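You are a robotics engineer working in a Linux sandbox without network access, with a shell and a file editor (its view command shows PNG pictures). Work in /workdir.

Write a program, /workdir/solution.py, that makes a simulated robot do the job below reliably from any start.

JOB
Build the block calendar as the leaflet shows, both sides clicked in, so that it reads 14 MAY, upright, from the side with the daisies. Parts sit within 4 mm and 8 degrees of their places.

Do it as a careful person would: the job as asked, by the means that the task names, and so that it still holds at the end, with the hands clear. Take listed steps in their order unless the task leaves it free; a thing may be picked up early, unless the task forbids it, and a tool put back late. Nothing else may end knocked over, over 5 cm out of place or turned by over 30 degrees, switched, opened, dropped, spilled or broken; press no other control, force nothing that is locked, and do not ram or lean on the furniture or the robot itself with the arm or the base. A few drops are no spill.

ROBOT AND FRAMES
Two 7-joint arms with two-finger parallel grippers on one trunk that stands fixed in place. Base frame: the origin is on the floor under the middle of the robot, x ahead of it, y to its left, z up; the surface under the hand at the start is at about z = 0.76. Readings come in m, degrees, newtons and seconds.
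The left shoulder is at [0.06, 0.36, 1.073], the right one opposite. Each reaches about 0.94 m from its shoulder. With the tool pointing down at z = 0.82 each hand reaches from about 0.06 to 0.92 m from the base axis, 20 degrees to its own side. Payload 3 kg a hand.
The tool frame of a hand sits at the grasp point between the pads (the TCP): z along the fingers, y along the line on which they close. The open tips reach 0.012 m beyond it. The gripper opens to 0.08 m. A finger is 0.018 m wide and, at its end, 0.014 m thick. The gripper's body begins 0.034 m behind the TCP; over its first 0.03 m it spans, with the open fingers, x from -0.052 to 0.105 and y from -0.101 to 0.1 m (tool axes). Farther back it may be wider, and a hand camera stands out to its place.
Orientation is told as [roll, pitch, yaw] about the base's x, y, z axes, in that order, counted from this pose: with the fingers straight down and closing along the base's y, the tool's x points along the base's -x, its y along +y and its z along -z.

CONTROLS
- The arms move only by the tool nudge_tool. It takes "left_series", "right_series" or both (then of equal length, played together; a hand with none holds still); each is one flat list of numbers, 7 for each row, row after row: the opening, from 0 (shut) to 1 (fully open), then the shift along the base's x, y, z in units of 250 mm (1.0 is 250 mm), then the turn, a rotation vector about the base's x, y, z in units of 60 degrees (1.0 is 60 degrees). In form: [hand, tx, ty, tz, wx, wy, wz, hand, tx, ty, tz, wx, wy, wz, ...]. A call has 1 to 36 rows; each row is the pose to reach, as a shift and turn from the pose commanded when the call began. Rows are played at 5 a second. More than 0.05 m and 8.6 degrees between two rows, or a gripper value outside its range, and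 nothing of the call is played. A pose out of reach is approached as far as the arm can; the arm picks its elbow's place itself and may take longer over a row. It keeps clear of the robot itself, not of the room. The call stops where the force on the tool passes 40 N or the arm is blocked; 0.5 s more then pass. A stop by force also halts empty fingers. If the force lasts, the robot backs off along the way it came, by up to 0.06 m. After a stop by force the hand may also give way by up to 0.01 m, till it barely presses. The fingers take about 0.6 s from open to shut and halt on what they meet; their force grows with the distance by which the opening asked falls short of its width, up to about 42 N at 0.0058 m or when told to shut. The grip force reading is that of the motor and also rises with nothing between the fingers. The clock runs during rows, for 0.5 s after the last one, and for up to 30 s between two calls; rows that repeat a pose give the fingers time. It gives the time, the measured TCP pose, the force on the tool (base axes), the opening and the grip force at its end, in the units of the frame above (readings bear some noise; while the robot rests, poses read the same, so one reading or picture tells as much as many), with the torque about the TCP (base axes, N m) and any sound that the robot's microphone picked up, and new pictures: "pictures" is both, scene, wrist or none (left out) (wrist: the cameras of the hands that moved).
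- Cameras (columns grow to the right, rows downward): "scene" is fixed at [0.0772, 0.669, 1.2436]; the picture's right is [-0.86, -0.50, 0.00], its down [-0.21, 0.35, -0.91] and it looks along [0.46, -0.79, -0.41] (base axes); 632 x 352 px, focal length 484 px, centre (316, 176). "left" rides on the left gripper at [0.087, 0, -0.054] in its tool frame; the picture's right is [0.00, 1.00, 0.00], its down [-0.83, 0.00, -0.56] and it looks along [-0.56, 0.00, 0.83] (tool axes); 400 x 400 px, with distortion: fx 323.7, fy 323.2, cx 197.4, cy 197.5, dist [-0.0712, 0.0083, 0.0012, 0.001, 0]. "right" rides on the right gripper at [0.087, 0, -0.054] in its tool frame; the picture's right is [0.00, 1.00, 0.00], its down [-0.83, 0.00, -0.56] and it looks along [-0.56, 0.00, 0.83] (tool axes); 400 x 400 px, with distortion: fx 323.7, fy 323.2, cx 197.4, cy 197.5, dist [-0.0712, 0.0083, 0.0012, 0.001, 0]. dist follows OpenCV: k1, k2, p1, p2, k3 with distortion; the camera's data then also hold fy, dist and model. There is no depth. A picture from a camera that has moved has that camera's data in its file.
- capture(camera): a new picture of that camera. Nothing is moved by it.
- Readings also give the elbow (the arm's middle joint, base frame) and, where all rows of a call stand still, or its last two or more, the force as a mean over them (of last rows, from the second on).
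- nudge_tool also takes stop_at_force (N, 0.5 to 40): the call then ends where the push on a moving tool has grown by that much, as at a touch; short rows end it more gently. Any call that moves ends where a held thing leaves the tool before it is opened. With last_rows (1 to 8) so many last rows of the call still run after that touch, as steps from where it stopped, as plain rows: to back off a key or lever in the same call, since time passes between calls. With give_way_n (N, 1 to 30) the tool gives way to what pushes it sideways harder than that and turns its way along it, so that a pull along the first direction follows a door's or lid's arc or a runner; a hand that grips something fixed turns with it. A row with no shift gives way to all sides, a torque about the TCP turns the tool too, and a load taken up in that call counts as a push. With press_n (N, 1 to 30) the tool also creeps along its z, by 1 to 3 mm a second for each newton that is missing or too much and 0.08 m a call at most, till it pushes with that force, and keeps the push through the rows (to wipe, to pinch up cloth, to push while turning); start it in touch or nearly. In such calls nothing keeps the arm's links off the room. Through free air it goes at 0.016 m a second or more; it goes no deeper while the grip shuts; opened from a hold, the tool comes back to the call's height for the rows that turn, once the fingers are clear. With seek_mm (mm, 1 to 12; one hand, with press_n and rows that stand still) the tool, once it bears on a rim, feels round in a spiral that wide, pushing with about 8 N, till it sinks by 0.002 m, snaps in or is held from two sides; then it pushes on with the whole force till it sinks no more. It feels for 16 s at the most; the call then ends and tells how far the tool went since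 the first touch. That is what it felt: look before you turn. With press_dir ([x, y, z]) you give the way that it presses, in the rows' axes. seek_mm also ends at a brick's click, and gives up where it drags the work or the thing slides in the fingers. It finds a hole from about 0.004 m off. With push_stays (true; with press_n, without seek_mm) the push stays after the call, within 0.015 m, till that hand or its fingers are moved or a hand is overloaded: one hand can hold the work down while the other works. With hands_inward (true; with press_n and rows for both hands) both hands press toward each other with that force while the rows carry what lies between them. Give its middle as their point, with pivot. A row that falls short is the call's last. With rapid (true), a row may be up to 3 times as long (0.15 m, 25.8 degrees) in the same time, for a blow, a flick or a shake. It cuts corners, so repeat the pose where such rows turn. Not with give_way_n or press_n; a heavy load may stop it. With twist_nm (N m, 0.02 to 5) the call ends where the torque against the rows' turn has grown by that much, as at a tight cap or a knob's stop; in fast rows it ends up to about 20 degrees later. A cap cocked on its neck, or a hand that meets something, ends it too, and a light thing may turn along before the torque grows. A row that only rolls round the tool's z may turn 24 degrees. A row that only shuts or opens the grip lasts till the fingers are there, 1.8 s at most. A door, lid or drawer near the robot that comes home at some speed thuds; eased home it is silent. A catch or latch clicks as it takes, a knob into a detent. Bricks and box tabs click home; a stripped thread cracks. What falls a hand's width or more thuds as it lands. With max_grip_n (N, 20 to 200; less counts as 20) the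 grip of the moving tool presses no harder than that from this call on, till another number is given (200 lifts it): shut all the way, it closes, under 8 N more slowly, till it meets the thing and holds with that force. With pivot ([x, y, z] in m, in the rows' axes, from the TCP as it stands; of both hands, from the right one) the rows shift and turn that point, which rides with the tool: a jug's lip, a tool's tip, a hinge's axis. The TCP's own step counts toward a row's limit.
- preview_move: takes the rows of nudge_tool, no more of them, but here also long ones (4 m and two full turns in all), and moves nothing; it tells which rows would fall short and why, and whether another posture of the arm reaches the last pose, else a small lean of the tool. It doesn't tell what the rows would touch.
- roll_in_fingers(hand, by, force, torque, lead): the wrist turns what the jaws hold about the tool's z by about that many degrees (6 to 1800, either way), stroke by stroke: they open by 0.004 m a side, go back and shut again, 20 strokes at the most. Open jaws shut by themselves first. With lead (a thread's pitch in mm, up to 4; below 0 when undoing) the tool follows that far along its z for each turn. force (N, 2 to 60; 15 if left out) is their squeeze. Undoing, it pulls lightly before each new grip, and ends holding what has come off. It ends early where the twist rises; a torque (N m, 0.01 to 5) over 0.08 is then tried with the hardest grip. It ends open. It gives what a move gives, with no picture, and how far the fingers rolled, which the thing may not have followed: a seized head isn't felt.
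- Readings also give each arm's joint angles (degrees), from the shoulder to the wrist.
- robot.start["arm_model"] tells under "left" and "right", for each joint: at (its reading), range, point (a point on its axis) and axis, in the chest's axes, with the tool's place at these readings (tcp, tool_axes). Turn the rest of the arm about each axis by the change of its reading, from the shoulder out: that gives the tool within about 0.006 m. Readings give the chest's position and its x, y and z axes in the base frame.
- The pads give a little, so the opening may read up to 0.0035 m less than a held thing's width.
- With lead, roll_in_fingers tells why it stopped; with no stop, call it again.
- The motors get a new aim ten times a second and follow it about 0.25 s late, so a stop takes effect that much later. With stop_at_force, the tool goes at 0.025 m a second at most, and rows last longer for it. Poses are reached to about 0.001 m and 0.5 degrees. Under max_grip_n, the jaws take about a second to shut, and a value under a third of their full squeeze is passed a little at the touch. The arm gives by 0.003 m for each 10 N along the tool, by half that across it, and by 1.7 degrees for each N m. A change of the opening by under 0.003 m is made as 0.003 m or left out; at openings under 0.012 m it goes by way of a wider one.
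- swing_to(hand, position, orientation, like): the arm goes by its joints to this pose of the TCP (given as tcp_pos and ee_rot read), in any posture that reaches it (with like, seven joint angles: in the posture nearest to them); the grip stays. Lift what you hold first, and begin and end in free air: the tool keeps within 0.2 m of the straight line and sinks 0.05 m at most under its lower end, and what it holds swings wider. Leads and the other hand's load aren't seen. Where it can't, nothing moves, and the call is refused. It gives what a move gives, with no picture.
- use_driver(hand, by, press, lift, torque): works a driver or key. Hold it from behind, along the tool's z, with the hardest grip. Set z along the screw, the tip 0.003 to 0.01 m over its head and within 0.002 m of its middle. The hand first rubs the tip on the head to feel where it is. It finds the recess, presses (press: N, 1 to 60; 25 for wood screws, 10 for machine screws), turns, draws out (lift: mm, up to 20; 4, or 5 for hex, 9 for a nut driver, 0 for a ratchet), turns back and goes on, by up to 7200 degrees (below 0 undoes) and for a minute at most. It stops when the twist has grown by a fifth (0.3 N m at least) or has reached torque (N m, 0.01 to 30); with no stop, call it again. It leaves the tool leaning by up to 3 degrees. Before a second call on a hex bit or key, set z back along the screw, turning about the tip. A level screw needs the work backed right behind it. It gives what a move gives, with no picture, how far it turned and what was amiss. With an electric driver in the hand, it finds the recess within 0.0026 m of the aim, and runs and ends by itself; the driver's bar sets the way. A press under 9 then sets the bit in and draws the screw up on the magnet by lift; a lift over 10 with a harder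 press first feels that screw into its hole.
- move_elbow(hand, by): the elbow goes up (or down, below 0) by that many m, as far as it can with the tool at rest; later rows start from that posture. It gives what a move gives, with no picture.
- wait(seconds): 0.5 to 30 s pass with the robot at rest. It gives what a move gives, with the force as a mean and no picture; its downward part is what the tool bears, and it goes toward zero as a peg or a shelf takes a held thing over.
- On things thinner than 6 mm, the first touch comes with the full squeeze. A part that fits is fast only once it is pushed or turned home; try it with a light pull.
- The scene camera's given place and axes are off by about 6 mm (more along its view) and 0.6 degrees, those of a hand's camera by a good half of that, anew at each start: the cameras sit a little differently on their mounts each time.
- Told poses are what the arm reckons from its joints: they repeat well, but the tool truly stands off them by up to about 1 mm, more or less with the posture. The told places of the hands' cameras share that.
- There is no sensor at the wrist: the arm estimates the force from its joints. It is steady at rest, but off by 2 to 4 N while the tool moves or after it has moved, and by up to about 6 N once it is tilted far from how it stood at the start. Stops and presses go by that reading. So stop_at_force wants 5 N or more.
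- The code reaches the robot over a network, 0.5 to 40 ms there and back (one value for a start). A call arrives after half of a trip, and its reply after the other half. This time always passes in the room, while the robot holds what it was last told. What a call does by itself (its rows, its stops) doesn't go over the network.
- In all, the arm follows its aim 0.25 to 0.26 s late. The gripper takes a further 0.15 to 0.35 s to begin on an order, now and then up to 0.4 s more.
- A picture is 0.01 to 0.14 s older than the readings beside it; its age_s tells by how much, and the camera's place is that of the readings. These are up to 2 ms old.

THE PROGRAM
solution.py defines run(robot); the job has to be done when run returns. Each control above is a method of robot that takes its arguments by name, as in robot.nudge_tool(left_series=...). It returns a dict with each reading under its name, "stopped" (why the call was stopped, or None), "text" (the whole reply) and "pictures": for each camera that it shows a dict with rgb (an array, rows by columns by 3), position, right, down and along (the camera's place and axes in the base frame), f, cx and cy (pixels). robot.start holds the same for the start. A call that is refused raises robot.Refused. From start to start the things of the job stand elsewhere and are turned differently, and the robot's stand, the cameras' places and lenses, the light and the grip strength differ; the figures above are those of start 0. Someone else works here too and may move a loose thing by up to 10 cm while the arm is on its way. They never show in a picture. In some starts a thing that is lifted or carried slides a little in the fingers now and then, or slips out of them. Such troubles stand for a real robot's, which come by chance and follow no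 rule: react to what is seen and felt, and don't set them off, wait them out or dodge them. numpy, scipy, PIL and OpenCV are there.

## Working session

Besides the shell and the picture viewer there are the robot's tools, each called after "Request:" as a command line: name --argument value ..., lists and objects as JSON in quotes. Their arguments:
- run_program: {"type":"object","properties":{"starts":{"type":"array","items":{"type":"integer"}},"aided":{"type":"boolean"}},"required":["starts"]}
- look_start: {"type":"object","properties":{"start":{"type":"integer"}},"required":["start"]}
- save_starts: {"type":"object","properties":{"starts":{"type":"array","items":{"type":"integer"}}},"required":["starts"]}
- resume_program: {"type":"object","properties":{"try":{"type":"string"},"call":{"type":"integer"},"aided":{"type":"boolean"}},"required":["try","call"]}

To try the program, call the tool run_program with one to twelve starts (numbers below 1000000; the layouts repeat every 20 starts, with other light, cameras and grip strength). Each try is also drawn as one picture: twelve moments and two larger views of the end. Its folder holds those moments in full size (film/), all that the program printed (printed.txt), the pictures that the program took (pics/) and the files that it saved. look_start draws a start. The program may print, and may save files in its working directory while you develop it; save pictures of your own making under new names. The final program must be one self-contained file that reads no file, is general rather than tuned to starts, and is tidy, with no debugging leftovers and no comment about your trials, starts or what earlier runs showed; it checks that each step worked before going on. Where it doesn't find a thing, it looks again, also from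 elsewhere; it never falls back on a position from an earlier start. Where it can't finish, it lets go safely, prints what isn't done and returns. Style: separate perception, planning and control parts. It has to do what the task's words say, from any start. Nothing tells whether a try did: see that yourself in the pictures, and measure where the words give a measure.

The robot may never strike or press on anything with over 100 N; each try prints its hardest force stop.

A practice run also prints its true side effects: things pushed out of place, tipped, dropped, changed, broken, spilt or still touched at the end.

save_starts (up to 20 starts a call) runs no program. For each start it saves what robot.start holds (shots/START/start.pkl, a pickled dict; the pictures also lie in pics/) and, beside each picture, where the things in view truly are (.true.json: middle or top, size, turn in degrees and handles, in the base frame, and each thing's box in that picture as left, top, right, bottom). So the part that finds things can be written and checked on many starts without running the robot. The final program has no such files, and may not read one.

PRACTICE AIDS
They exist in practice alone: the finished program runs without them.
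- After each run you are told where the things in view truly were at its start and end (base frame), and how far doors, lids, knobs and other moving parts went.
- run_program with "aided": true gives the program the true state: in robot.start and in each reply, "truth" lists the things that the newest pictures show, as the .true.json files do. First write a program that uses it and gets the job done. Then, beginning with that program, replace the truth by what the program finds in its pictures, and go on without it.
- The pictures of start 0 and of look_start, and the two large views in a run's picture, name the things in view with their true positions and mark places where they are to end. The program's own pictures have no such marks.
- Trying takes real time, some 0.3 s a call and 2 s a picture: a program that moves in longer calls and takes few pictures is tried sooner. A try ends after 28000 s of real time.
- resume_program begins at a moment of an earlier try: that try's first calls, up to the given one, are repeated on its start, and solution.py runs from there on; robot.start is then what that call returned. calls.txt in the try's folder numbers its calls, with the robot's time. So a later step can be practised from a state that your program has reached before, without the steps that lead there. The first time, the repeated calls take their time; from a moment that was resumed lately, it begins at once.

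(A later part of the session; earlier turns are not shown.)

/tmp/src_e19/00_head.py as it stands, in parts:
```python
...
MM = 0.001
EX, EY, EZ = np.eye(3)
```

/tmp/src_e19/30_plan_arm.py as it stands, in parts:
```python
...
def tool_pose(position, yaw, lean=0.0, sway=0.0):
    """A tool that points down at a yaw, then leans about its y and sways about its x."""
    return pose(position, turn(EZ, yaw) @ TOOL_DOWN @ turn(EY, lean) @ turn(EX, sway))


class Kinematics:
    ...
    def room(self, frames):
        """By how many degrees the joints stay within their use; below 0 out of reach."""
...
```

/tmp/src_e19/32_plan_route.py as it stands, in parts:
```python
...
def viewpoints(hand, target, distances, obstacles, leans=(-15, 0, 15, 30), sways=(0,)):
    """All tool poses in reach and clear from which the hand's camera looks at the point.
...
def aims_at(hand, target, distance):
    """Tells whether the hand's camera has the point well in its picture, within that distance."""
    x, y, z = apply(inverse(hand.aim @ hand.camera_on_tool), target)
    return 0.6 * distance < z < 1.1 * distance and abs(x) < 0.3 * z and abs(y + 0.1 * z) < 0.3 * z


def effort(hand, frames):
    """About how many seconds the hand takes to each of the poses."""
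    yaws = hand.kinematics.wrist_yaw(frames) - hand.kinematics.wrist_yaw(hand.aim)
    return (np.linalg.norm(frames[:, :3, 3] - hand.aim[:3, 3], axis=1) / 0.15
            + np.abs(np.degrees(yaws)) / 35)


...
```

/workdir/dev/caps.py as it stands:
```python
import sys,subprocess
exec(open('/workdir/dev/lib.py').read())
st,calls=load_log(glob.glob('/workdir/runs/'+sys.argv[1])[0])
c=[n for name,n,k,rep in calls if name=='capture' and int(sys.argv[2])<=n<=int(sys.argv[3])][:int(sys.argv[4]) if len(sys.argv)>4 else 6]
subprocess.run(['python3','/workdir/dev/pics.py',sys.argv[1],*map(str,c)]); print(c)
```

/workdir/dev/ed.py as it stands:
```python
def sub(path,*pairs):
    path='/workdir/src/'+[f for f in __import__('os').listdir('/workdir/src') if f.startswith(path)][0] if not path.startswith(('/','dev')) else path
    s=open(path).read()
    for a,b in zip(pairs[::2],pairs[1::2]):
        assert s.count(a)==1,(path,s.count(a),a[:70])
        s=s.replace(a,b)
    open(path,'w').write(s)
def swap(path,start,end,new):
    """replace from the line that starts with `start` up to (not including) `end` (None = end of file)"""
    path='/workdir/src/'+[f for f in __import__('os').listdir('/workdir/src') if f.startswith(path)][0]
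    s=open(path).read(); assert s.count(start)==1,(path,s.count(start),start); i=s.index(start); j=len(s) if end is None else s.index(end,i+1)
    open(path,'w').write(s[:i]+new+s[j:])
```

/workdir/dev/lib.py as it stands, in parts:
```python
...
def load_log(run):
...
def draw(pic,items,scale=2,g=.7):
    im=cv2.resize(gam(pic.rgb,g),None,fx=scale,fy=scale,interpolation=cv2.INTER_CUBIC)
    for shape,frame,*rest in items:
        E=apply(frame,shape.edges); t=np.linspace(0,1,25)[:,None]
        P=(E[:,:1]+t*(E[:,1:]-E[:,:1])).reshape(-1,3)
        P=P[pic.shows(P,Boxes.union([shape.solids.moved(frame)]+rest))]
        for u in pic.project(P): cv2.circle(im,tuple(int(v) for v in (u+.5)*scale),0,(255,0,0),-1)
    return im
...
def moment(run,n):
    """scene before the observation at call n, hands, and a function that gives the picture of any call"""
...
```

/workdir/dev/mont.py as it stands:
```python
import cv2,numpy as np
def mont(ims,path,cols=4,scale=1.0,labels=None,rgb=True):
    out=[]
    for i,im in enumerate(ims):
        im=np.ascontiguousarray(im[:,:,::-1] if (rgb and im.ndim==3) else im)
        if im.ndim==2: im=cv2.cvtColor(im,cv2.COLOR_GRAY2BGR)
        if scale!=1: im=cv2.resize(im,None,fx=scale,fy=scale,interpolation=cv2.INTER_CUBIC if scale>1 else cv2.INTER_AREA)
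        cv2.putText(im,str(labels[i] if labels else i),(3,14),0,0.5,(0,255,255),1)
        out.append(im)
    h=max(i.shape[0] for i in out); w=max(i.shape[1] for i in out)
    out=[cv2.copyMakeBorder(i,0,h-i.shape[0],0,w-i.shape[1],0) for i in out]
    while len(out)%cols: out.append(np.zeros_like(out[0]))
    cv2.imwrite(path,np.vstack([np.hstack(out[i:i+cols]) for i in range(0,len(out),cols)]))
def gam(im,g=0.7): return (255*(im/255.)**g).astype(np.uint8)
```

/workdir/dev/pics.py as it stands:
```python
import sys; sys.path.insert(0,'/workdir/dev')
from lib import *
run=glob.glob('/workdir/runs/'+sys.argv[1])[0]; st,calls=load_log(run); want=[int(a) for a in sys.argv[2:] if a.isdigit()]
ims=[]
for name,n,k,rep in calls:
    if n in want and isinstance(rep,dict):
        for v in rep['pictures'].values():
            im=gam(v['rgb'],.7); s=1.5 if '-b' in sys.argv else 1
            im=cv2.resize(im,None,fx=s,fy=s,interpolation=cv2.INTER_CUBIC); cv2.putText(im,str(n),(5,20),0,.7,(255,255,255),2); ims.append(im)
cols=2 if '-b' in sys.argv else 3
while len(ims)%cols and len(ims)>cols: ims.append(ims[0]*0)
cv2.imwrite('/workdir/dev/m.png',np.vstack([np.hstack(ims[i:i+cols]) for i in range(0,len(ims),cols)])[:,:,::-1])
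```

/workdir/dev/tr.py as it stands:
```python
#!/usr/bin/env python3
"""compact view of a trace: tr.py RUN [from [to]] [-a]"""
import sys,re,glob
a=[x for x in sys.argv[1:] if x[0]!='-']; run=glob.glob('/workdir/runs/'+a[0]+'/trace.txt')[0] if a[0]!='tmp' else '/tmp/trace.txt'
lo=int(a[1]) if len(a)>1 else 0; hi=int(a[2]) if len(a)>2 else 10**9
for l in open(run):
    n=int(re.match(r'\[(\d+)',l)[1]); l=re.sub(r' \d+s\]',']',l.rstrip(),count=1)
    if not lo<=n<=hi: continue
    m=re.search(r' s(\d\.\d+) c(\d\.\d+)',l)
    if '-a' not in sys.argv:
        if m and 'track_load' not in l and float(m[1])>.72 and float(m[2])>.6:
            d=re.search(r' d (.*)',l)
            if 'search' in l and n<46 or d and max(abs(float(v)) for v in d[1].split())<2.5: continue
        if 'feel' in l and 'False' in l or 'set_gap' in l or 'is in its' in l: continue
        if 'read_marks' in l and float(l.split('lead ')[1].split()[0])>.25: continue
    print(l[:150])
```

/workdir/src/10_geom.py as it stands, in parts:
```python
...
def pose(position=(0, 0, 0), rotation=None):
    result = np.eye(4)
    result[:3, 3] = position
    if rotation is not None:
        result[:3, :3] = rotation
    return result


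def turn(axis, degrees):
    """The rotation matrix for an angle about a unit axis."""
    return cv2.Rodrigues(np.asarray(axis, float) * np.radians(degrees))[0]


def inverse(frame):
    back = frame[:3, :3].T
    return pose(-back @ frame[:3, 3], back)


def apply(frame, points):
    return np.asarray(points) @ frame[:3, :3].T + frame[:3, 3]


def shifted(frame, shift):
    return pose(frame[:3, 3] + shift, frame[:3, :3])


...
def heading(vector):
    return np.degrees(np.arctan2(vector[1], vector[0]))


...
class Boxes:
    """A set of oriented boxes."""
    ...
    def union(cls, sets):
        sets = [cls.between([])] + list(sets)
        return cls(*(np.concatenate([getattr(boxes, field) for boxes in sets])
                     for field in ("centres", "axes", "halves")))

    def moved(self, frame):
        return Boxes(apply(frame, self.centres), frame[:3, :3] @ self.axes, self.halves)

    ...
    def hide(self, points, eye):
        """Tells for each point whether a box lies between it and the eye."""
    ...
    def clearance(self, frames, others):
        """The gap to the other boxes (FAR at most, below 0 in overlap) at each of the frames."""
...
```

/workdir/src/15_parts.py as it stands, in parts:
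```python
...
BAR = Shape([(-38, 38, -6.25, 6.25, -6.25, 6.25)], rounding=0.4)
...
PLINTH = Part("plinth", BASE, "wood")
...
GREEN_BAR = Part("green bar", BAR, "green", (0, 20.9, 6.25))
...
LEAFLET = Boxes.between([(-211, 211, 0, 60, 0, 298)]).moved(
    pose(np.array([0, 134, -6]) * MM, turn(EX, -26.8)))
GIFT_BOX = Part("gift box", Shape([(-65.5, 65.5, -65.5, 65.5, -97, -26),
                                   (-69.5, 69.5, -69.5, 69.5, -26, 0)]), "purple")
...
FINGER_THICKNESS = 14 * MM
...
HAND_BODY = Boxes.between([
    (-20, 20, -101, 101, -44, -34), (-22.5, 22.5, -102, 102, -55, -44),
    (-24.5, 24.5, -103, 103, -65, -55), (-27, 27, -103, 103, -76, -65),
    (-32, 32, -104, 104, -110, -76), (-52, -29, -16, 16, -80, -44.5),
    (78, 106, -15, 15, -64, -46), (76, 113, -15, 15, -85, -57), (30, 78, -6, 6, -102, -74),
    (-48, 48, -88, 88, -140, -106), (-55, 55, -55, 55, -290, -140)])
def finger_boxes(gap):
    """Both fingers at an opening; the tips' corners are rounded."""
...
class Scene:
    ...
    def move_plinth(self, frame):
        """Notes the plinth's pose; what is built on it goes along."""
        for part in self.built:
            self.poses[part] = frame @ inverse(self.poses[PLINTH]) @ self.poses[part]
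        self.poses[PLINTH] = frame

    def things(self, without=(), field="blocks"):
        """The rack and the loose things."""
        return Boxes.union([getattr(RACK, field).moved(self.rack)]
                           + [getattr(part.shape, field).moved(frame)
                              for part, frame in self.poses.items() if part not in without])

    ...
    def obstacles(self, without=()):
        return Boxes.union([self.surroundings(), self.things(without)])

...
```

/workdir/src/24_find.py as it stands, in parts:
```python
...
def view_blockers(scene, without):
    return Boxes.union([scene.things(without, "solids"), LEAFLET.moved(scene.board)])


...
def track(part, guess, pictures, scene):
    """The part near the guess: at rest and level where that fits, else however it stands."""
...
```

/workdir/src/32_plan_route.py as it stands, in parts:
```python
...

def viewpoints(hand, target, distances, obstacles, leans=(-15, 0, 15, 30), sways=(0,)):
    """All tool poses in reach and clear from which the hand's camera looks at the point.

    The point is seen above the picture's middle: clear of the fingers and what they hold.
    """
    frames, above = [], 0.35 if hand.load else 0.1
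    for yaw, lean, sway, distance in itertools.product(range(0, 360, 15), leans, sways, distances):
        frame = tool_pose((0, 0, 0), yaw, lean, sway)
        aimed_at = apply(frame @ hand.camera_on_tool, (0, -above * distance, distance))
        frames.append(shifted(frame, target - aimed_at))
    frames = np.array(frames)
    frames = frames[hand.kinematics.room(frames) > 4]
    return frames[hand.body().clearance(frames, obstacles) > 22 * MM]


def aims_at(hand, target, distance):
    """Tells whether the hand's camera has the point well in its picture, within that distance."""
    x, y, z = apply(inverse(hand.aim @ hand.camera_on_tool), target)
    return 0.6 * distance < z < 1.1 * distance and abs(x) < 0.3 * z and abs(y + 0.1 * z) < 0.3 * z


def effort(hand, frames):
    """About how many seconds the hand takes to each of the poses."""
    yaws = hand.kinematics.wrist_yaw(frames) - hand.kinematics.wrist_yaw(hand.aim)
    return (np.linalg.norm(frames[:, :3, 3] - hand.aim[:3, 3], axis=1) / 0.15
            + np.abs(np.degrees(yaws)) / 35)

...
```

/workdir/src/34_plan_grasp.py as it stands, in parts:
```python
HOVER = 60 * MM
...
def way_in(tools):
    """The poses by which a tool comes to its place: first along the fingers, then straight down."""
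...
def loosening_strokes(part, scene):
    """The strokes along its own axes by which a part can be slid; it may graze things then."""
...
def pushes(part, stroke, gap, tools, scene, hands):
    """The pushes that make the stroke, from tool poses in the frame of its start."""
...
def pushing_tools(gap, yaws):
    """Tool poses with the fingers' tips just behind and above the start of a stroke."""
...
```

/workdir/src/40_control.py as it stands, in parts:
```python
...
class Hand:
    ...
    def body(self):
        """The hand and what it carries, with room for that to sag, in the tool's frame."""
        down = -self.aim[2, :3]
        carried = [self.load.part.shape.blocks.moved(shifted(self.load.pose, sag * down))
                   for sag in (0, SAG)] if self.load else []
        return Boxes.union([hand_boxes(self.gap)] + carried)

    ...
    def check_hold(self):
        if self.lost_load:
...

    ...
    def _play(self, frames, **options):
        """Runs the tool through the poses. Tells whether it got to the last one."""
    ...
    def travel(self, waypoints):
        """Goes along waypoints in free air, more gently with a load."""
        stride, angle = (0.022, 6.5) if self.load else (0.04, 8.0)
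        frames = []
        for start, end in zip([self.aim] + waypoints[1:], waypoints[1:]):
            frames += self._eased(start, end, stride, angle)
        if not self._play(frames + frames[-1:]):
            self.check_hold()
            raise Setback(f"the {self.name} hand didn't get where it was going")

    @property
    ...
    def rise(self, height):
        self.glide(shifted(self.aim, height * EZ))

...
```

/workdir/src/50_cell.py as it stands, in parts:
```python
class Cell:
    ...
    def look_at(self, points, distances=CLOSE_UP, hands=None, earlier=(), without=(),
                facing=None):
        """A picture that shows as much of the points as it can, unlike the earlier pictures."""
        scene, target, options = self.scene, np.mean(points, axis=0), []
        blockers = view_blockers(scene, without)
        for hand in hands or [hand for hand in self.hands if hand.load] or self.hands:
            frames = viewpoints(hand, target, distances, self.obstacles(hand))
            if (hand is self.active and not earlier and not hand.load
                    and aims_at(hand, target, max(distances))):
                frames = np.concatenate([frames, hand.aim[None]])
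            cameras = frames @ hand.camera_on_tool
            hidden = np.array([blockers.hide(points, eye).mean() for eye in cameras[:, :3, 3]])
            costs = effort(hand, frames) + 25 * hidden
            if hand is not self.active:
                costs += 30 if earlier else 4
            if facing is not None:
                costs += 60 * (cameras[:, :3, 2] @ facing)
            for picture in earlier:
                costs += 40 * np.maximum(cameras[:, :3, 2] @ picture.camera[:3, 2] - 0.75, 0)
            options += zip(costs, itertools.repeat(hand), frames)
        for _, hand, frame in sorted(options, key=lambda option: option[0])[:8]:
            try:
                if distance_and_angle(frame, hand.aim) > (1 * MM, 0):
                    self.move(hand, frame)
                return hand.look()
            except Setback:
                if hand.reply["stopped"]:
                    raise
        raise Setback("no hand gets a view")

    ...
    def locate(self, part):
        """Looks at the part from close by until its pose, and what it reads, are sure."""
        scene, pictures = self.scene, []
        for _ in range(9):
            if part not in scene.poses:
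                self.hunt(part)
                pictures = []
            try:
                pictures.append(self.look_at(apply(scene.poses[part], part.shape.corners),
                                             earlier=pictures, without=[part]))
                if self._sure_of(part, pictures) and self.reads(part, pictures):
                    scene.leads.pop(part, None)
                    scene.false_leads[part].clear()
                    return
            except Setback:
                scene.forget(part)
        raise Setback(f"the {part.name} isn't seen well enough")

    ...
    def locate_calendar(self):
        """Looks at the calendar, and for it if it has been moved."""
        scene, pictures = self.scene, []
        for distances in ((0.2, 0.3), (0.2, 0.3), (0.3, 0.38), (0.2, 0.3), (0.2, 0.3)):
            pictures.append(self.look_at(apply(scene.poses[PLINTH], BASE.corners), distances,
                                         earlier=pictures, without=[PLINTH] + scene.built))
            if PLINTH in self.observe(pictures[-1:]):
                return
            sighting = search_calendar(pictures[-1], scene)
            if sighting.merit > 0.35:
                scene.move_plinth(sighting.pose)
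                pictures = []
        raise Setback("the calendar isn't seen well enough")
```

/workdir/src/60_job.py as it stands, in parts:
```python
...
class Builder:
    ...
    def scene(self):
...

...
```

```bash
cd /workdir; cp -r src /tmp/src_ctx8_begin; cat > /tmp/e.py <<'EOF'
exec(open('/workdir/dev/ed.py').read())
swap('32_', 'def viewpoints(', 'def aims_at(', '''def viewpoints(hand, target, distances, obstacles, leans=(-15, 0, 15, 30), sways=(0,)):
    """All tool poses in reach and clear from which the hand's camera looks at the point.

    The point is seen above the picture's middle; with a load, well above it or beside it.
    """
    spots = [(0, -0.35, 1), (0.42, -0.05, 1), (-0.42, -0.05, 1)] if hand.load else [(0, -0.1, 1)]
    frames = []
    for yaw, lean, sway in itertools.product(range(0, 360, 15), leans, sways):
        frame = tool_pose((0, 0, 0), yaw, lean, sway)
        aimed_at = apply(frame @ hand.camera_on_tool, np.multiply.outer(distances, spots))
        frames += [shifted(frame, target - point) for point in aimed_at.reshape(-1, 3)]
    frames = np.array(frames)
    frames = frames[hand.kinematics.room(frames) > 4]
    return frames[hand.body().clearance(frames, obstacles) > 22 * MM]


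def unseen_share(hand, frame, points, blockers):
    """How many of the points would be hidden or out of the picture with the tool at that pose."""
    camera = frame @ hand.camera_on_tool
    if hand.load:
        blockers = Boxes.union([blockers, hand.load.part.shape.blocks.moved(frame @ hand.load.pose)])
    x, y, z = apply(inverse(camera), points).T
    return np.mean(blockers.hide(points, camera[:3, 3]) | (np.maximum(abs(x), abs(y)) > 0.58 * z))


''')
sub('50_', '''        blockers = view_blockers(scene, without)
        for hand in hands or [hand for hand in self.hands if hand.load] or self.hands:
''', '''        loaded = [hand for hand in self.hands if hand.load]
        blockers = view_blockers(scene, [*without, *(hand.load.part for hand in loaded)])
        for hand in hands or loaded or self.hands:
''', '''            hidden = np.array([blockers.hide(points, eye).mean() for eye in cameras[:, :3, 3]])
            costs = effort(hand, frames) + 25 * hidden
''', '''            unseen = np.array([unseen_share(hand, frame, points, blockers) for frame in frames])
            costs = effort(hand, frames) + 25 * unseen
''', '''        scene, pictures = self.scene, []
        for distances in ((0.2, 0.3), (0.2, 0.3), (0.3, 0.38), (0.2, 0.3), (0.2, 0.3)):
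''', '''        scene, pictures, before = self.scene, [], self.scene.poses[PLINTH]
        for distances in ((0.2, 0.3), (0.2, 0.3), (0.3, 0.38), (0.2, 0.3), (0.2, 0.3)):
''', '''            if sighting.merit > 0.35:
                scene.move_plinth(sighting.pose)
                pictures = []
''', '''            if sighting.merit > 0.35 and sighting.length > 25:
                scene.move_plinth(sighting.pose)
                pictures = []
        scene.move_plinth(before)
''')
sub('40_', '''        if not self._play(frames + frames[-1:]):
            self.check_hold()
''', '''        if not self._play(frames + frames[-1:]):
            self.rise(HOVER)
            self.check_hold()
''')
EOF
python3 /tmp/e.py; sed -n 1,74p src/10_geom.py
```

```text
# ======================================================================================
# Geometry
# ======================================================================================

def pose(position=(0, 0, 0), rotation=None):
    result = np.eye(4)
    result[:3, 3] = position
    if rotation is not None:
        result[:3, :3] = rotation
    return result


def turn(axis, degrees):
    """The rotation matrix for an angle about a unit axis."""
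    return cv2.Rodrigues(np.asarray(axis, float) * np.radians(degrees))[0]


def inverse(frame):
    back = frame[:3, :3].T
    return pose(-back @ frame[:3, 3], back)


def apply(frame, points):
    return np.asarray(points) @ frame[:3, :3].T + frame[:3, 3]


def shifted(frame, shift):
    return pose(frame[:3, 3] + shift, frame[:3, :3])


def about_face(frame):
    """The frame, given half a turn about the vertical."""
    return pose(frame[:3, 3], turn(EZ, 180) @ frame[:3, :3])


def twisted(frame, twist):
    """The frame shifted by twist[:3] and turned about its origin by twist[3:] (radians)."""
    return pose(frame[:3, 3] + twist[:3], cv2.Rodrigues(np.array(twist[3:]))[0] @ frame[:3, :3])


def twist_between(start, end):
    spin = Rotation.from_matrix(end[:3, :3] @ start[:3, :3].T).as_rotvec()
    return np.concatenate([end[:3, 3] - start[:3, 3], spin])


def distance_and_angle(start, end):
    twist = twist_between(start, end)
    return np.linalg.norm(twist[:3]), np.degrees(np.linalg.norm(twist[3:]))


def least_turned(options, frame):
    return min(options, key=lambda option: distance_and_angle(option, frame)[1])


def heading(vector):
    return np.degrees(np.arctan2(vector[1], vector[0]))


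def levelled(rotation):
    """The rotation, tilted by the least that sets one of its axes upright."""
    axis = np.argmax(np.abs(rotation[2]))
    up = rotation[:, axis] * np.sign(rotation[2, axis])
    return Rotation.align_vectors([EZ], [up])[0].as_matrix() @ rotation


def unit(vector):
    return vector / np.linalg.norm(vector)


def prism_edges(outline, axis, low, high):
    """The edges of an outline that is drawn out from low to high along an axis."""
    ends = [np.insert(np.array(outline, float), axis, level, axis=1) for level in (low, high)]
```

```bash
cd /workdir; python3 dev/tr.py 039_start52 90 135 -a | cut -c1-190 | head -50; python3 dev/caps.py 039_start52 98 114 6
```

```text
[90] track green bar s0.97 c0.99 v1.00 n27 d 3.6 0.2 0.2 -0.0 0.1 2.2
[90] sits green bar False off 293.7 96.8 -21.4 -0.1 -0.1 1.2
[93] search_gift_box s0.55 c0.75 v1.00 n137 at (array([ 0.8697, -0.2612,  0.8567]), np.float64(-0.3662628460637455))
[95] track green bar s0.87 c0.99 v1.00 n28 d -0.1 -0.0 -0.1 -0.0 -0.1 0.0
[95] sits green bar False off 293.7 96.7 -21.5 -0.0 -0.1 1.2
[95] TRANSFER green bar right w76 [ 0.  9. 13.] [ 0.786 -0.184  0.779] yaw -179 tilt 37 -> [ 0.56  -0.039  0.789] yaw 180 tilt 17 False
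[98] track green bar s0.57 c0.58 v1.00 n31 d -1.1 0.5 -0.0 0.0 0.0 -0.1
[98] search green bar s0.70 c0.67 v1.00 n31 dbt0.13 at [ 0.793 -0.178  0.766]
[98] track green bar s0.75 c0.67 v1.00 n31 d 0.1 0.1 1.1 -4.1 1.7 0.6
[101] feel right False z 0.7811 err 0.0 0.3 0.6 -0.0 0.0 -0.1 F [1.8, -1.4, 1.8]
[103] set_gap right 0.0 30N q [ -15.   59.   33.   89.  -90.   29. -107.]
[106] >> Trying again: the fingers didn't close on the green bar.
[107] track green bar s0.18 c0.16 v1.00 n31 d 5.2 -0.4 -0.8 4.5 -5.0 -4.5
[109] search roof s0.85 c0.40 v0.64 n22 dbt0.04 at [ 0.577 -0.19   0.771]
[113] track_calendar s0.94 c0.80 v1.39 n83 d -0.8 -0.7 0.3 0.0 -0.0 -0.2
[119] track_calendar s0.88 c0.81 v1.25 n75 d 0.1 -0.8 -0.1 -0.0 0.0 -0.2
[124] unwind right q [-23.7, -25.7, -0.2, 148.2, -0.3, 57.4, -23.7]
[126] track_calendar s0.92 c0.70 v1.43 n86 d -0.4 0.5 0.1 -0.0 0.0 0.3
[126] search green bar s0.94 c1.00 v1.00 n12 dbt0.20 at [ 0.797 -0.221  0.766]
[126] track green bar s1.00 c1.00 v1.00 n12 d -0.1 -0.0 0.1 0.2 0.8 0.2
[126] hunt green bar lead [ 0.797 -0.221  0.766]
[128] track green bar s0.88 c1.00 v1.00 n27 d 1.0 1.1 0.1 0.0 0.1 0.4
[128] sits green bar False off 328.9 100.9 -21.6 -0.1 -0.0 -10.3
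[128] >> Trying again: there is no way to move the green bar.
[129] track green bar s0.88 c1.00 v1.00 n27 d 0.0 -0.2 -0.0 0.0 -0.0 0.0
[129] sits green bar False off 329.1 100.9 -21.6 -0.1 -0.0 -10.2
[129] >> Trying again: there is no way to move the green bar.
[130] track green bar s0.94 c1.00 v1.00 n27 d -0.0 -0.0 0.0 -0.0 0.0 0.0
[130] sits green bar False off 329.1 100.9 -21.6 -0.1 -0.0 -10.2
[130] >> Trying again: there is no way to move the green bar.
[131] track green bar s0.94 c1.00 v1.00 n27 d 0.0 0.0 -0.0 0.0 -0.0 -0.0
[131] sits green bar False off 329.1 100.9 -21.6 -0.1 -0.0 -10.2
[131] >> Trying again: there is no way to move the green bar.
[132] track green bar s0.88 c1.00 v1.00 n27 d -0.0 0.0 0.0 -0.0 -0.0 -0.0
[132] sits green bar False off 329.1 100.8 -21.6 -0.1 -0.0 -10.2
[132] >> Trying again: there is no way to move the green bar.
[133] track green bar s0.91 c1.00 v1.00 n27 d 0.0 -0.0 -0.0 -0.0 0.0 0.0
[133] sits green bar False off 329.1 100.9 -21.6 -0.1 -0.0 -10.2
[133] >> Trying again: there is no way to move the green bar.
[134] track green bar s0.94 c1.00 v1.00 n27 d 0.0 0.0 0.0 0.0 -0.0 -0.0
[134] sits green bar False off 329.1 100.9 -21.6 -0.1 -0.0 -10.2
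[134] >> Trying again: there is no way to move the green bar.
[135] track green bar s0.97 c1.00 v1.00 n27 d -0.0 -0.0 0.0 0.0 -0.0 0.0
[135] sits green bar False off 329.1 100.9 -21.6 -0.1 -0.0 -10.2
[135] >> Trying again: there is no way to move the green bar.
[98, 107, 109, 111, 113]
```

View /workdir/dev/m.png

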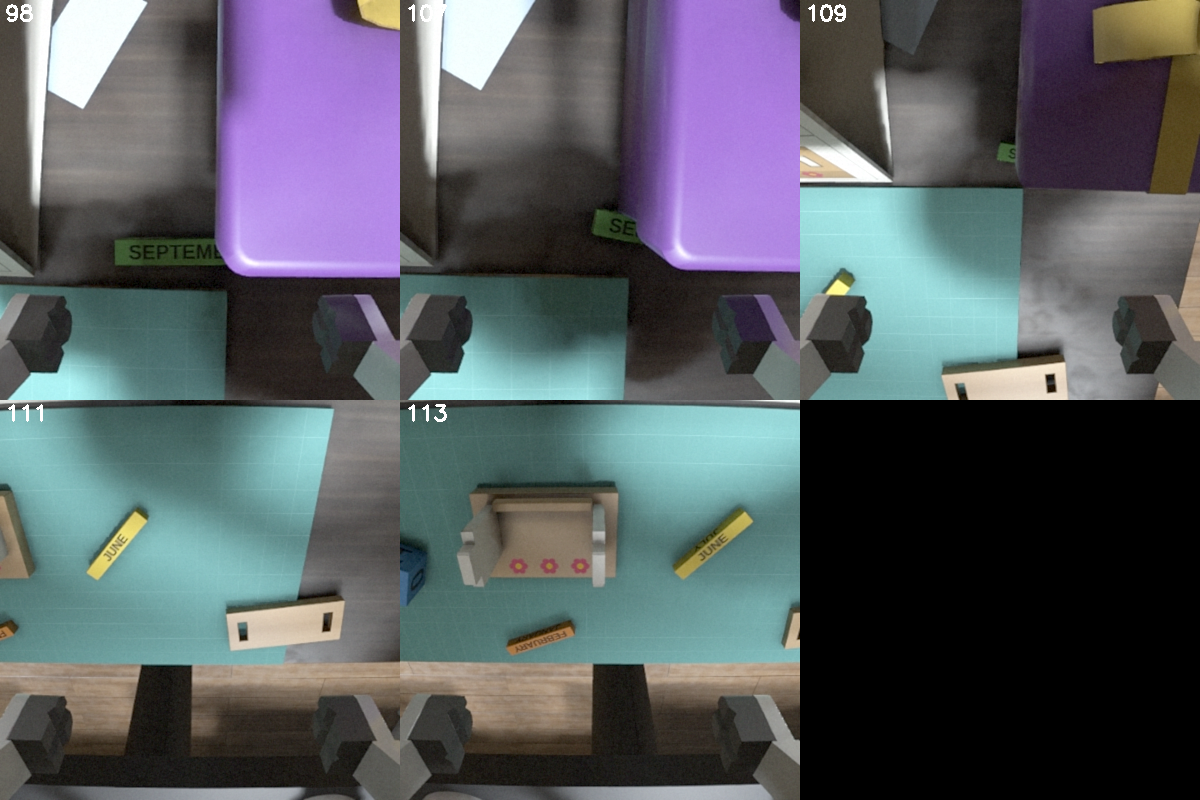

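```bash
cd /workdir; for r in runs/*_start12 runs/*_start32 runs/*_start52 runs/*_start72; do [ -f $r/trace.txt ] && echo "$r: $(grep -E 'TRANSFER green' $r/trace.txt | head -2 | cut -c1-130 | tr '\n' ';')"; done | tail -8
cat > /tmp/t.py <<'EOF'
exec(open('/workdir/dev/lib.py').read())
for run,n in (('039_start52',98),):
    sc,H,pic=moment(run,n)
    for k in (95,98,107,128):
        p=pic(k); print(k,{a:(t['centre'],t.get('yaw',t.get('turn'))) for a,t in p.truth.items() if 'green' in a or 'gift' in a or 'board' in a or 'mat' in a})
    print(sc.poses[GREEN_BAR][:3,3],heading(sc.poses[GREEN_BAR][:,0]),sc.gift_box[:3,3],sc.board[:3,3],heading(sc.board[:,0]))
EOF
python3 /tmp/t.py
```

```text
runs/026_start12: [102 197s] TRANSFER green bar right w76 [ 0.  4. 10.] [ 0.788 -0.181  0.778] yaw 179 tilt 43 -> [ 0.563 -0.039  0.784] yaw 180 til;[111 225s] TRANSFER green bar right w76 [ 0.  9. 10.] [ 0.786 -0.182  0.776] yaw -179 tilt 44 -> [ 0.559 -0.039  0.786] yaw 180 ti;
runs/033_start32: 
runs/034_start32: 
runs/035_start32: 
runs/036_start32: [43 450s] TRANSFER green bar right w76 [ 0.  9. 13.] [ 0.786 -0.182  0.779] yaw -178 tilt 37 -> [0.58  0.241 0.789] yaw 180 tilt 1;[66 511s] TRANSFER green bar right w12 [-1.  0.  9.] [0.581 0.241 0.781] yaw 90 tilt 8 -> [0.654 0.112 0.797] yaw 106 tilt 8 True;
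runs/038_start52: [98 206s] TRANSFER green bar right w76 [ 0.  6. 13.] [ 0.788 -0.183  0.779] yaw -179 tilt 44 -> [ 0.563 -0.04   0.788] yaw 180 til;[116 253s] TRANSFER green bar left w12 [1. 0. 9.] [ 0.561 -0.039  0.782] yaw -90 tilt 8 -> [0.654 0.111 0.797] yaw -105 tilt 8 Tru;
runs/039_start52: [95 190s] TRANSFER green bar right w76 [ 0.  9. 13.] [ 0.786 -0.184  0.779] yaw -179 tilt 37 -> [ 0.56  -0.039  0.789] yaw 180 til;
runs/039_start72: [97 196s] TRANSFER green bar right w76 [ 0.  9. 13.] [ 0.786 -0.182  0.778] yaw -179 tilt 37 -> [ 0.56  -0.04   0.788] yaw 180 til;[115 242s] TRANSFER green bar right w12 [-1.  0.  9.] [ 0.567 -0.041  0.781] yaw 90 tilt 8 -> [0.655 0.109 0.796] yaw 105 tilt 8 T;
95 {'green month bar': ([0.795, -0.183, 0.766], -88.0), 'gift box': ([0.87, -0.26, 0.808], -90.0), 'teal work board': ([0.645, 0.11, 0.77], -90.0)}
98 {'green month bar': ([0.795, -0.183, 0.766], -88.0), 'gift box': ([0.87, -0.26, 0.808], -90.0), 'teal work board': ([0.645, 0.11, 0.77], -90.0)}
107 {'green month bar': ([0.798, -0.219, 0.766], -100.0), 'gift box': ([0.872, -0.261, 0.808], -91.0), 'teal work board': ([0.645, 0.11, 0.77], -90.0)}
128 {'green month bar': ([0.798, -0.219, 0.766], -100.0), 'gift box': ([0.872, -0.261, 0.808], -91.0)}
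[ 0.795 -0.183  0.766] 91.00958041155626 [ 0.87  -0.261  0.857] [0.645 0.111 0.766] -90.15226041895863
```

```bash
cd /workdir; cat > /tmp/e.py <<'EOF'
exec(open('/workdir/dev/ed.py').read())
sub('24_', '''    return Boxes.union([scene.things(without, "solids"), LEAFLET.moved(scene.board)])
''', '''    blockers = [scene.things(without, "solids"), LEAFLET.moved(scene.board)]
    if scene.gift_box is not None:
        blockers.append(GIFT_BOX.shape.blocks.moved(scene.gift_box))
    return Boxes.union(blockers)
''')
EOF
python3 /tmp/e.py
cat > /tmp/t.py <<'EOF'
exec(open('/workdir/dev/lib.py').read())
S=lambda s:'s%.2f c%.2f v%.2f n%.0f f%.2f %s %.1f'%(s.support,s.colour,s.in_view,s.length,s.firmness,s.pose[:3,3].round(4),heading(s.pose[:,0]))
ims=[]
for run,n in (('039_start52',98),('039_start72',100),('038_start52',101)):
    st,calls=load_log(glob.glob('/workdir/runs/'+run)[0]); n=min(k for nm,k,_,_ in calls if nm=='capture' and k>=n-1)
    sc,H,pic=moment(run,n); p=pic(n)
    print(run,n,p.truth.get('green month bar',{}).get('centre'),sc.poses[GREEN_BAR][:3,3].round(4),heading(sc.poses[GREEN_BAR][:,0]))
    s=track(GREEN_BAR,sc.poses[GREEN_BAR],[p],sc); print(S(s))
    ims.append(draw(p,[(BAR,s.pose,view_blockers(sc,[GREEN_BAR])),(GIFT_BOX.shape,sc.gift_box)],2)[300:700,100:600])
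cv2.imwrite('/workdir/dev/m.png',np.hstack(ims)[:,:,::-1])
sc,H,pic=moment('039_start52',129)
part=GREEN_BAR
print(sc.poses[part][:3,3],heading(sc.poses[part][:,0]))
tools=pushing_tools(0,(0,90,180,270))
for st in loosening_strokes(part,sc):
    print(st.start[:3,3].round(3),heading(st.start[:,1]).round(),st.length,len(pushes(part,st,0,tools,sc,H)))
EOF
python3 /tmp/t.py
```

```text
039_start52 98 [0.795, -0.183, 0.766] [ 0.795 -0.183  0.766] 91.00958041155626
s0.81 c0.99 v0.58 n19 f0.40 [ 0.794 -0.183  0.766] 91.0
039_start72 100 [0.795, -0.183, 0.766] [ 0.795 -0.182  0.765] 91.35834719906495
s0.92 c0.91 v0.62 n21 f0.41 [ 0.795 -0.181  0.765] 91.5
038_start52 101 [0.795, -0.183, 0.766] [ 0.794 -0.183  0.766] 91.11809963107918
s1.00 c0.83 v0.95 n24 f0.50 [ 0.794 -0.183  0.766] 91.2
[ 0.798 -0.22   0.766] 79.48373851210843
[ 0.79 -0.26  0.76] 79.0 0.018 0
[ 0.787 -0.259  0.76 ] 79.0 0.018 0
[ 0.793 -0.261  0.76 ] 79.0 0.018 0
[ 0.79 -0.26  0.76] 79.0 0.033 0
[ 0.787 -0.259  0.76 ] 79.0 0.033 0
[ 0.793 -0.261  0.76 ] 79.0 0.033 0
[ 0.79 -0.26  0.76] 79.0 0.048 0
[ 0.787 -0.259  0.76 ] 79.0 0.048 0
[ 0.793 -0.261  0.76 ] 79.0 0.048 0
[ 0.79 -0.26  0.76] 79.0 0.063 0
[ 0.787 -0.259  0.76 ] 79.0 0.063 0
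[ 0.793 -0.261  0.76 ] 79.0 0.063 0
[ 0.79 -0.26  0.76] 79.0 0.078 0
[ 0.787 -0.259  0.76 ] 79.0 0.078 0
[ 0.793 -0.261  0.76 ] 79.0 0.078 0
[ 0.79 -0.26  0.76] 79.0 0.093 0
[ 0.787 -0.259  0.76 ] 79.0 0.093 0
[ 0.793 -0.261  0.76 ] 79.0 0.093 0
[ 0.805 -0.179  0.76 ] -101.0 0.018 0
[ 0.808 -0.18   0.76 ] -101.0 0.018 0
[ 0.802 -0.179  0.76 ] -101.0 0.018 0
[ 0.805 -0.179  0.76 ] -101.0 0.033 0
[ 0.808 -0.18   0.76 ] -101.0 0.033 0
[ 0.802 -0.179  0.76 ] -101.0 0.033 0
[ 0.805 -0.179  0.76 ] -101.0 0.048 0
[ 0.808 -0.18   0.76 ] -101.0 0.048 0
[ 0.802 -0.179  0.76 ] -101.0 0.048 0
[ 0.805 -0.179  0.76 ] -101.0 0.063 0
[ 0.808 -0.18   0.76 ] -101.0 0.063 0
[ 0.802 -0.179  0.76 ] -101.0 0.063 0
[ 0.805 -0.179  0.76 ] -101.0 0.078 0
[ 0.808 -0.18   0.76 ] -101.0 0.078 0
[ 0.802 -0.179  0.76 ] -101.0 0.078 0
[ 0.805 -0.179  0.76 ] -101.0 0.093 0
[ 0.808 -0.18   0.76 ] -101.0 0.093 0
[ 0.802 -0.179  0.76 ] -101.0 0.093 0
[ 0.805 -0.179  0.76 ] -101.0 0.108 0
[ 0.808 -0.18   0.76 ] -101.0 0.108 0
[ 0.802 -0.179  0.76 ] -101.0 0.108 0
[ 0.807 -0.221  0.76 ] 169.0 0.018 0
[ 0.803 -0.242  0.76 ] 169.0 0.018 0
[ 0.811 -0.201  0.76 ] 169.0 0.018 0
[ 0.807 -0.221  0.76 ] 169.0 0.033 0
[ 0.803 -0.242  0.76 ] 169.0 0.033 0
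[ 0.811 -0.201  0.76 ] 169.0 0.033 0
[ 0.807 -0.221  0.76 ] 169.0 0.048 0
[ 0.803 -0.242  0.76 ] 169.0 0.048 0
[ 0.811 -0.201  0.76 ] 169.0 0.048 0
[ 0.807 -0.221  0.76 ] 169.0 0.063 0
[ 0.803 -0.242  0.76 ] 169.0 0.063 0
[ 0.811 -0.201  0.76 ] 169.0 0.063 0
[ 0.807 -0.221  0.76 ] 169.0 0.078 0
[ 0.803 -0.242  0.76 ] 169.0 0.078 0
[ 0.811 -0.201  0.76 ] 169.0 0.078 0
[ 0.807 -0.221  0.76 ] 169.0 0.093 0
[ 0.803 -0.242  0.76 ] 169.0 0.093 0
[ 0.811 -0.201  0.76 ] 169.0 0.093 0
[ 0.807 -0.221  0.76 ] 169.0 0.108 0
[ 0.803 -0.242  0.76 ] 169.0 0.108 0
[ 0.811 -0.201  0.76 ] 169.0 0.108 0
```

View /workdir/dev/m.png

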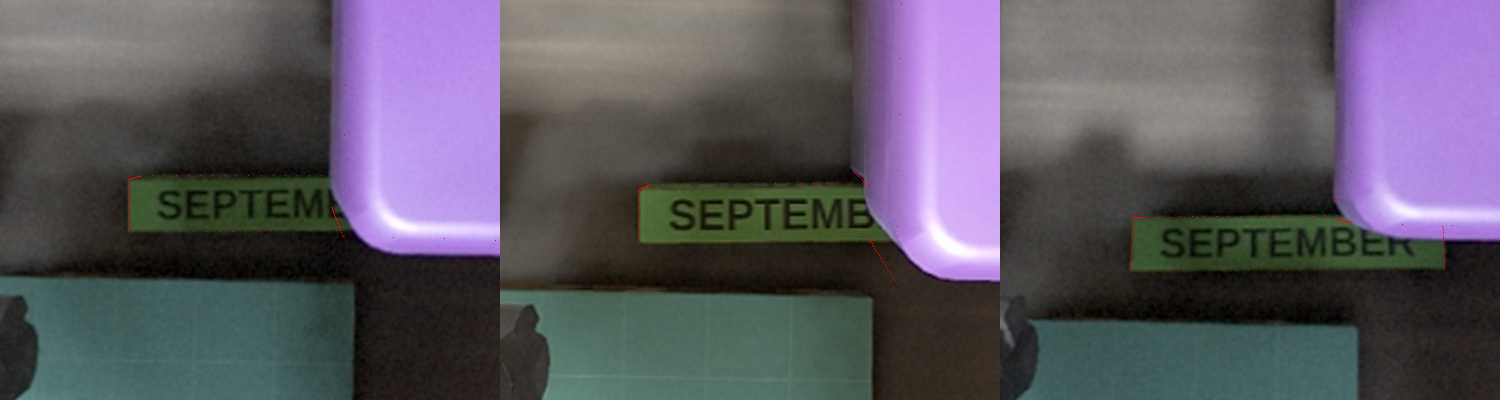

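```bash
cd /workdir; cat > /tmp/t.py <<'EOF'
exec(open('/workdir/dev/lib.py').read())
sc,H,pic=moment('039_start52',129)
part=GREEN_BAR
sc.gift_box=pose((0.872,-0.261,0.857),turn(EZ,-1))
st=list(loosening_strokes(part,sc))[1]
ob=sc.obstacles([part])
for yaw in (0,90,180,270):
  for lean in (30,37,44,51,58,-30,-37,-44,-51,-58):
    tool=tool_pose(15.5*MM*EZ,yaw,lean); tool[1,3]=-11*MM if yaw%180 else -FINGER_THICKNESS
    tool=shifted(tool,-7*MM*tool[:3,2]*(1,1,0)); T=st.start@tool
    b,f=HAND_BODY.clearance(way_in(T),ob).min(),finger_boxes(0).clearance(way_in(T),ob).min()
    if b>-12*MM: print(yaw,lean,T[:3,3].round(3),'body %.1f fing %.1f room %.0f'%(b*1000,f*1000,H[1].kinematics.room(T)[0]))
EOF
python3 /tmp/t.py
```

```text
0 -30 [ 0.781 -0.273  0.776] body -3.6 fing 2.2 room 25
0 -37 [ 0.78  -0.272  0.776] body -11.5 fing 2.2 room 15
180 44 [ 0.779 -0.272  0.776] body -3.8 fing 2.1 room 6
180 51 [ 0.779 -0.272  0.776] body 3.2 fing 2.3 room -1
180 58 [ 0.778 -0.272  0.776] body -4.9 fing 2.6 room -7
```

```bash
cd /workdir; for r in 039_start45 039_start72; do n=$(grep -m1 "doesn't go down" runs/$r/trace.txt | sed -E 's/\[([0-9]+).*/\1/'); python3 dev/tr.py $r $((n-28)) $((n+22)) -a | grep -v track_cal | cut -c1-150; echo; done
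```

```text
[211] track blue cube s0.90 c0.96 v1.00 n18 d -0.2 0.9 -0.2 0.1 0.0 -0.5
[211] read_marks blue cube lead 0.43 turned 90
[211] sits blue cube False off -192.1 -78.5 -28.3 0.0 0.1 74.3
[211] TRANSFER blue cube left w38 [-0.  0. 11.] [0.658 0.285 0.795] yaw -15 tilt 8 -> [0.738 0.094 0.824] yaw -90 tilt 8 True
[213] track blue cube s0.82 c0.89 v1.00 n32 d 0.0 0.2 0.4 0.1 0.0 0.6
[213] search blue cube s0.90 c0.89 v1.00 n32 dbt0.00 at [0.659 0.285 0.785]
[213] read_marks blue cube lead 0.82 turned 0
[216] feel left False z 0.7958 err -0.1 -0.4 0.2 0.2 -0.1 -0.2 F [-3.7, 0.9, 1.7]
[218] set_gap left 38.0 31N q [-20.  36.  25. 119. -34.  23.  15.]
[221] track_load blue cube s0.80 c0.76 v0.91 n39 d(tool) -1.0 1.3 0.2 0.2 -0.0 -0.1
[221] search roof s0.69 c0.28 v0.64 n39 dbt0.00 at [0.737 0.113 0.844]
[222] feel left True z 0.8621 err 0.4 -0.1 38.4 -0.1 -0.1 -0.2 F [-2.7, 2.3, 1.6]
[225] track_load blue cube s0.96 c0.81 v0.91 n35 d(tool) -0.2 0.0 0.4 -0.1 -0.7 -0.1
[226] feel left True z 0.8619 err -0.1 -0.5 37.9 0.1 -0.1 0.4 F [-2.0, 1.3, 1.6]
[229] track_load blue cube s0.95 c0.80 v0.91 n34 d(tool) -0.0 0.0 0.0 -0.1 -0.1 0.0
[230] feel left True z 0.8621 err 0.1 -0.4 37.9 0.0 0.2 -0.2 F [-2.3, 0.1, 2.4]
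[233] track_load blue cube s0.92 c0.80 v0.91 n34 d(tool) -0.0 0.0 0.0 -0.0 -0.1 -0.0
[234] feel left True z 0.8617 err 1.0 -0.5 37.6 0.0 0.1 -0.2 F [-2.7, 0.5, 1.8]
[237] track_load blue cube s0.89 c0.80 v0.91 n35 d(tool) 0.1 0.0 -0.2 0.0 -0.0 -0.1
[238] feel left True z 0.8616 err -0.0 0.6 38.0 0.3 -0.2 -0.0 F [-2.7, 1.4, 0.3]
[239] >> Trying again: the blue cube doesn't go down into its place.
[241] track_load blue cube s0.92 c0.86 v0.90 n39 d(tool) 0.4 0.1 -0.6 0.2 0.1 -0.1
[242] feel left True z 0.7960 err 0.1 0.7 0.9 0.0 0.1 0.0 F [-3.6, 1.2, 0.1]
[248] track blue cube s0.92 c0.88 v1.00 n32 d -1.4 1.0 0.3 -0.3 0.1 -0.1
[248] read_marks blue cube lead 0.82 turned 0
[248] sits blue cube False off -129.3 -104.8 -28.4 -0.0 -0.3 -0.6
[248] TRANSFER blue cube left w38 [-0.  0. 11.] [0.633 0.223 0.796] yaw -90 tilt 8 -> [0.739 0.094 0.824] yaw -89 tilt 8 True
[250] track blue cube s0.79 c0.88 v1.00 n32 d -0.0 -0.0 -0.1 0.3 0.0 -0.1
[250] search blue cube s0.86 c0.88 v1.00 n32 dbt0.00 at [0.633 0.222 0.784]
[250] read_marks blue cube lead 0.84 turned 0
[253] feel left False z 0.7955 err -0.6 0.6 -0.1 -0.2 0.0 -0.1 F [-3.2, 1.2, 1.4]
[255] set_gap left 38.0 30N q [-26.  40.  37. 118. -29.  31. -61.]
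[258] track_load blue cube s0.86 c0.80 v0.91 n39 d(tool) -1.7 1.4 0.0 0.2 0.0 -0.1
[258] search roof s0.66 c0.27 v0.72 n45 dbt0.00 at [0.737 0.113 0.844]
[259] feel left True z 0.8609 err 0.2 -0.5 37.4 0.2 0.0 0.2 F [-2.4, 1.2, 0.1]

[234] search roof s0.55 c0.44 v0.58 n41 dbt0.00 at [0.69  0.11  0.842]
[234] track blue cube s1.00 c0.95 v1.00 n17 d -0.4 0.1 -0.0 -0.0 -0.0 -0.1
[234] read_marks blue cube lead 0.46 turned 180
[234] sits blue cube False off -115.1 11.9 -28.8 0.1 0.1 -20.6
[234] TRANSFER blue cube left w38 [ 3.  0. 18.] [0.703 0.203 0.802] yaw -111 tilt 15 -> [0.692 0.088 0.831] yaw -90 tilt 15 True
[236] track blue cube s0.83 c0.85 v1.00 n31 d -0.2 -0.0 0.1 -0.2 0.1 0.1
[236] search blue cube s0.94 c0.85 v1.00 n31 dbt0.00 at [0.704 0.206 0.785]
[236] track blue cube s0.83 c0.85 v1.00 n31 d -0.4 -0.6 -0.9 0.3 -0.3 0.3
[236] read_marks blue cube lead 0.88 turned 0
[239] feel left False z 0.8033 err 0.5 -0.1 0.3 0.1 -0.1 -0.0 F [1.4, 0.8, 1.0]
[241] set_gap left 37.2 34N q [-33.  60.  52.  96. -39.  51. -81.]
[244] track_load blue cube s0.98 c0.79 v0.96 n38 d(tool) -1.7 0.3 1.6 -0.0 0.1 0.1
[245] feel left True z 0.8697 err 0.3 -0.2 38.6 -0.2 0.0 -0.1 F [0.4, -1.0, 1.4]
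[248] track_load blue cube s0.99 c0.80 v0.95 n38 d(tool) -0.2 0.0 0.2 0.0 0.0 0.0
[249] feel left True z 0.8691 err 0.5 -0.9 37.7 0.2 0.0 0.1 F [0.3, 0.2, 1.1]
[252] track_load blue cube s0.93 c0.81 v0.95 n38 d(tool) -0.1 -0.0 0.1 0.0 -0.1 0.1
[252] search roof s0.83 c0.74 v0.38 n10 dbt0.07 at [ 0.568 -0.204  0.764]
[253] feel left True z 0.8694 err -0.1 -0.2 38.1 0.1 -0.0 -0.0 F [-0.5, -1.7, 2.4]
[256] track_load blue cube s0.88 c0.81 v0.95 n38 d(tool) 0.0 -0.0 0.1 -0.0 -0.1 0.0
[257] feel left True z 0.8693 err 0.3 0.2 38.0 0.0 -0.0 0.1 F [-0.2, 1.5, 2.3]
[260] track_load blue cube s0.93 c0.81 v0.95 n38 d(tool) -0.0 0.0 0.1 0.1 -0.0 -0.1
[261] feel left True z 0.8686 err -0.0 -1.3 37.2 -0.0 0.1 -0.4 F [1.3, 0.2, 0.1]
[262] >> Trying again: the blue cube doesn't go down into its place.
[264] track_load blue cube s0.96 c0.81 v0.95 n39 d(tool) 0.1 0.0 -0.2 -0.0 1.2 -0.0
[265] feel left False z 0.8036 err 0.1 1.3 0.3 -0.3 -0.2 0.4 F [0.6, 0.1, 1.5]
[271] track roof s0.71 c0.59 v1.00 n26 d 0.1 -1.3 0.1 -0.0 -0.1 -0.2
[271] track blue cube s0.97 c0.91 v1.00 n30 d -0.2 0.3 -0.3 -0.2 -0.1 -0.3
[271] read_marks blue cube lead 0.73 turned 0
[271] sits blue cube False off 89.5 -108.2 -28.8 0.1 -0.2 0.0
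[271] TRANSFER blue cube left w38 [-0.  0. 11.] [0.585 0.002 0.795] yaw -90 tilt 8 -> [0.693 0.091 0.824] yaw -90 tilt 8 True
[273] track blue cube s0.97 c0.89 v1.00 n30 d 0.1 0.2 0.0 0.2 0.0 -0.1
[273] read_marks blue cube lead 0.62 turned 0
[276] feel left False z 0.7952 err -0.0 -0.2 -0.0 -0.1 -0.0 -0.1 F [1.0, 0.7, 0.9]
[278] set_gap left 38.1 34N q [ -8.  49.  43. 108. -43.  36. -32.]
[281] track_load blue cube s0.91 c0.80 v1.00 n41 d(tool) -1.1 0.3 -0.0 -0.0 -0.1 0.1
[282] feel left True z 0.8610 err -0.2 -0.3 37.5 -0.0 -0.1 0.2 F [0.2, 0.7, 0.2]
```

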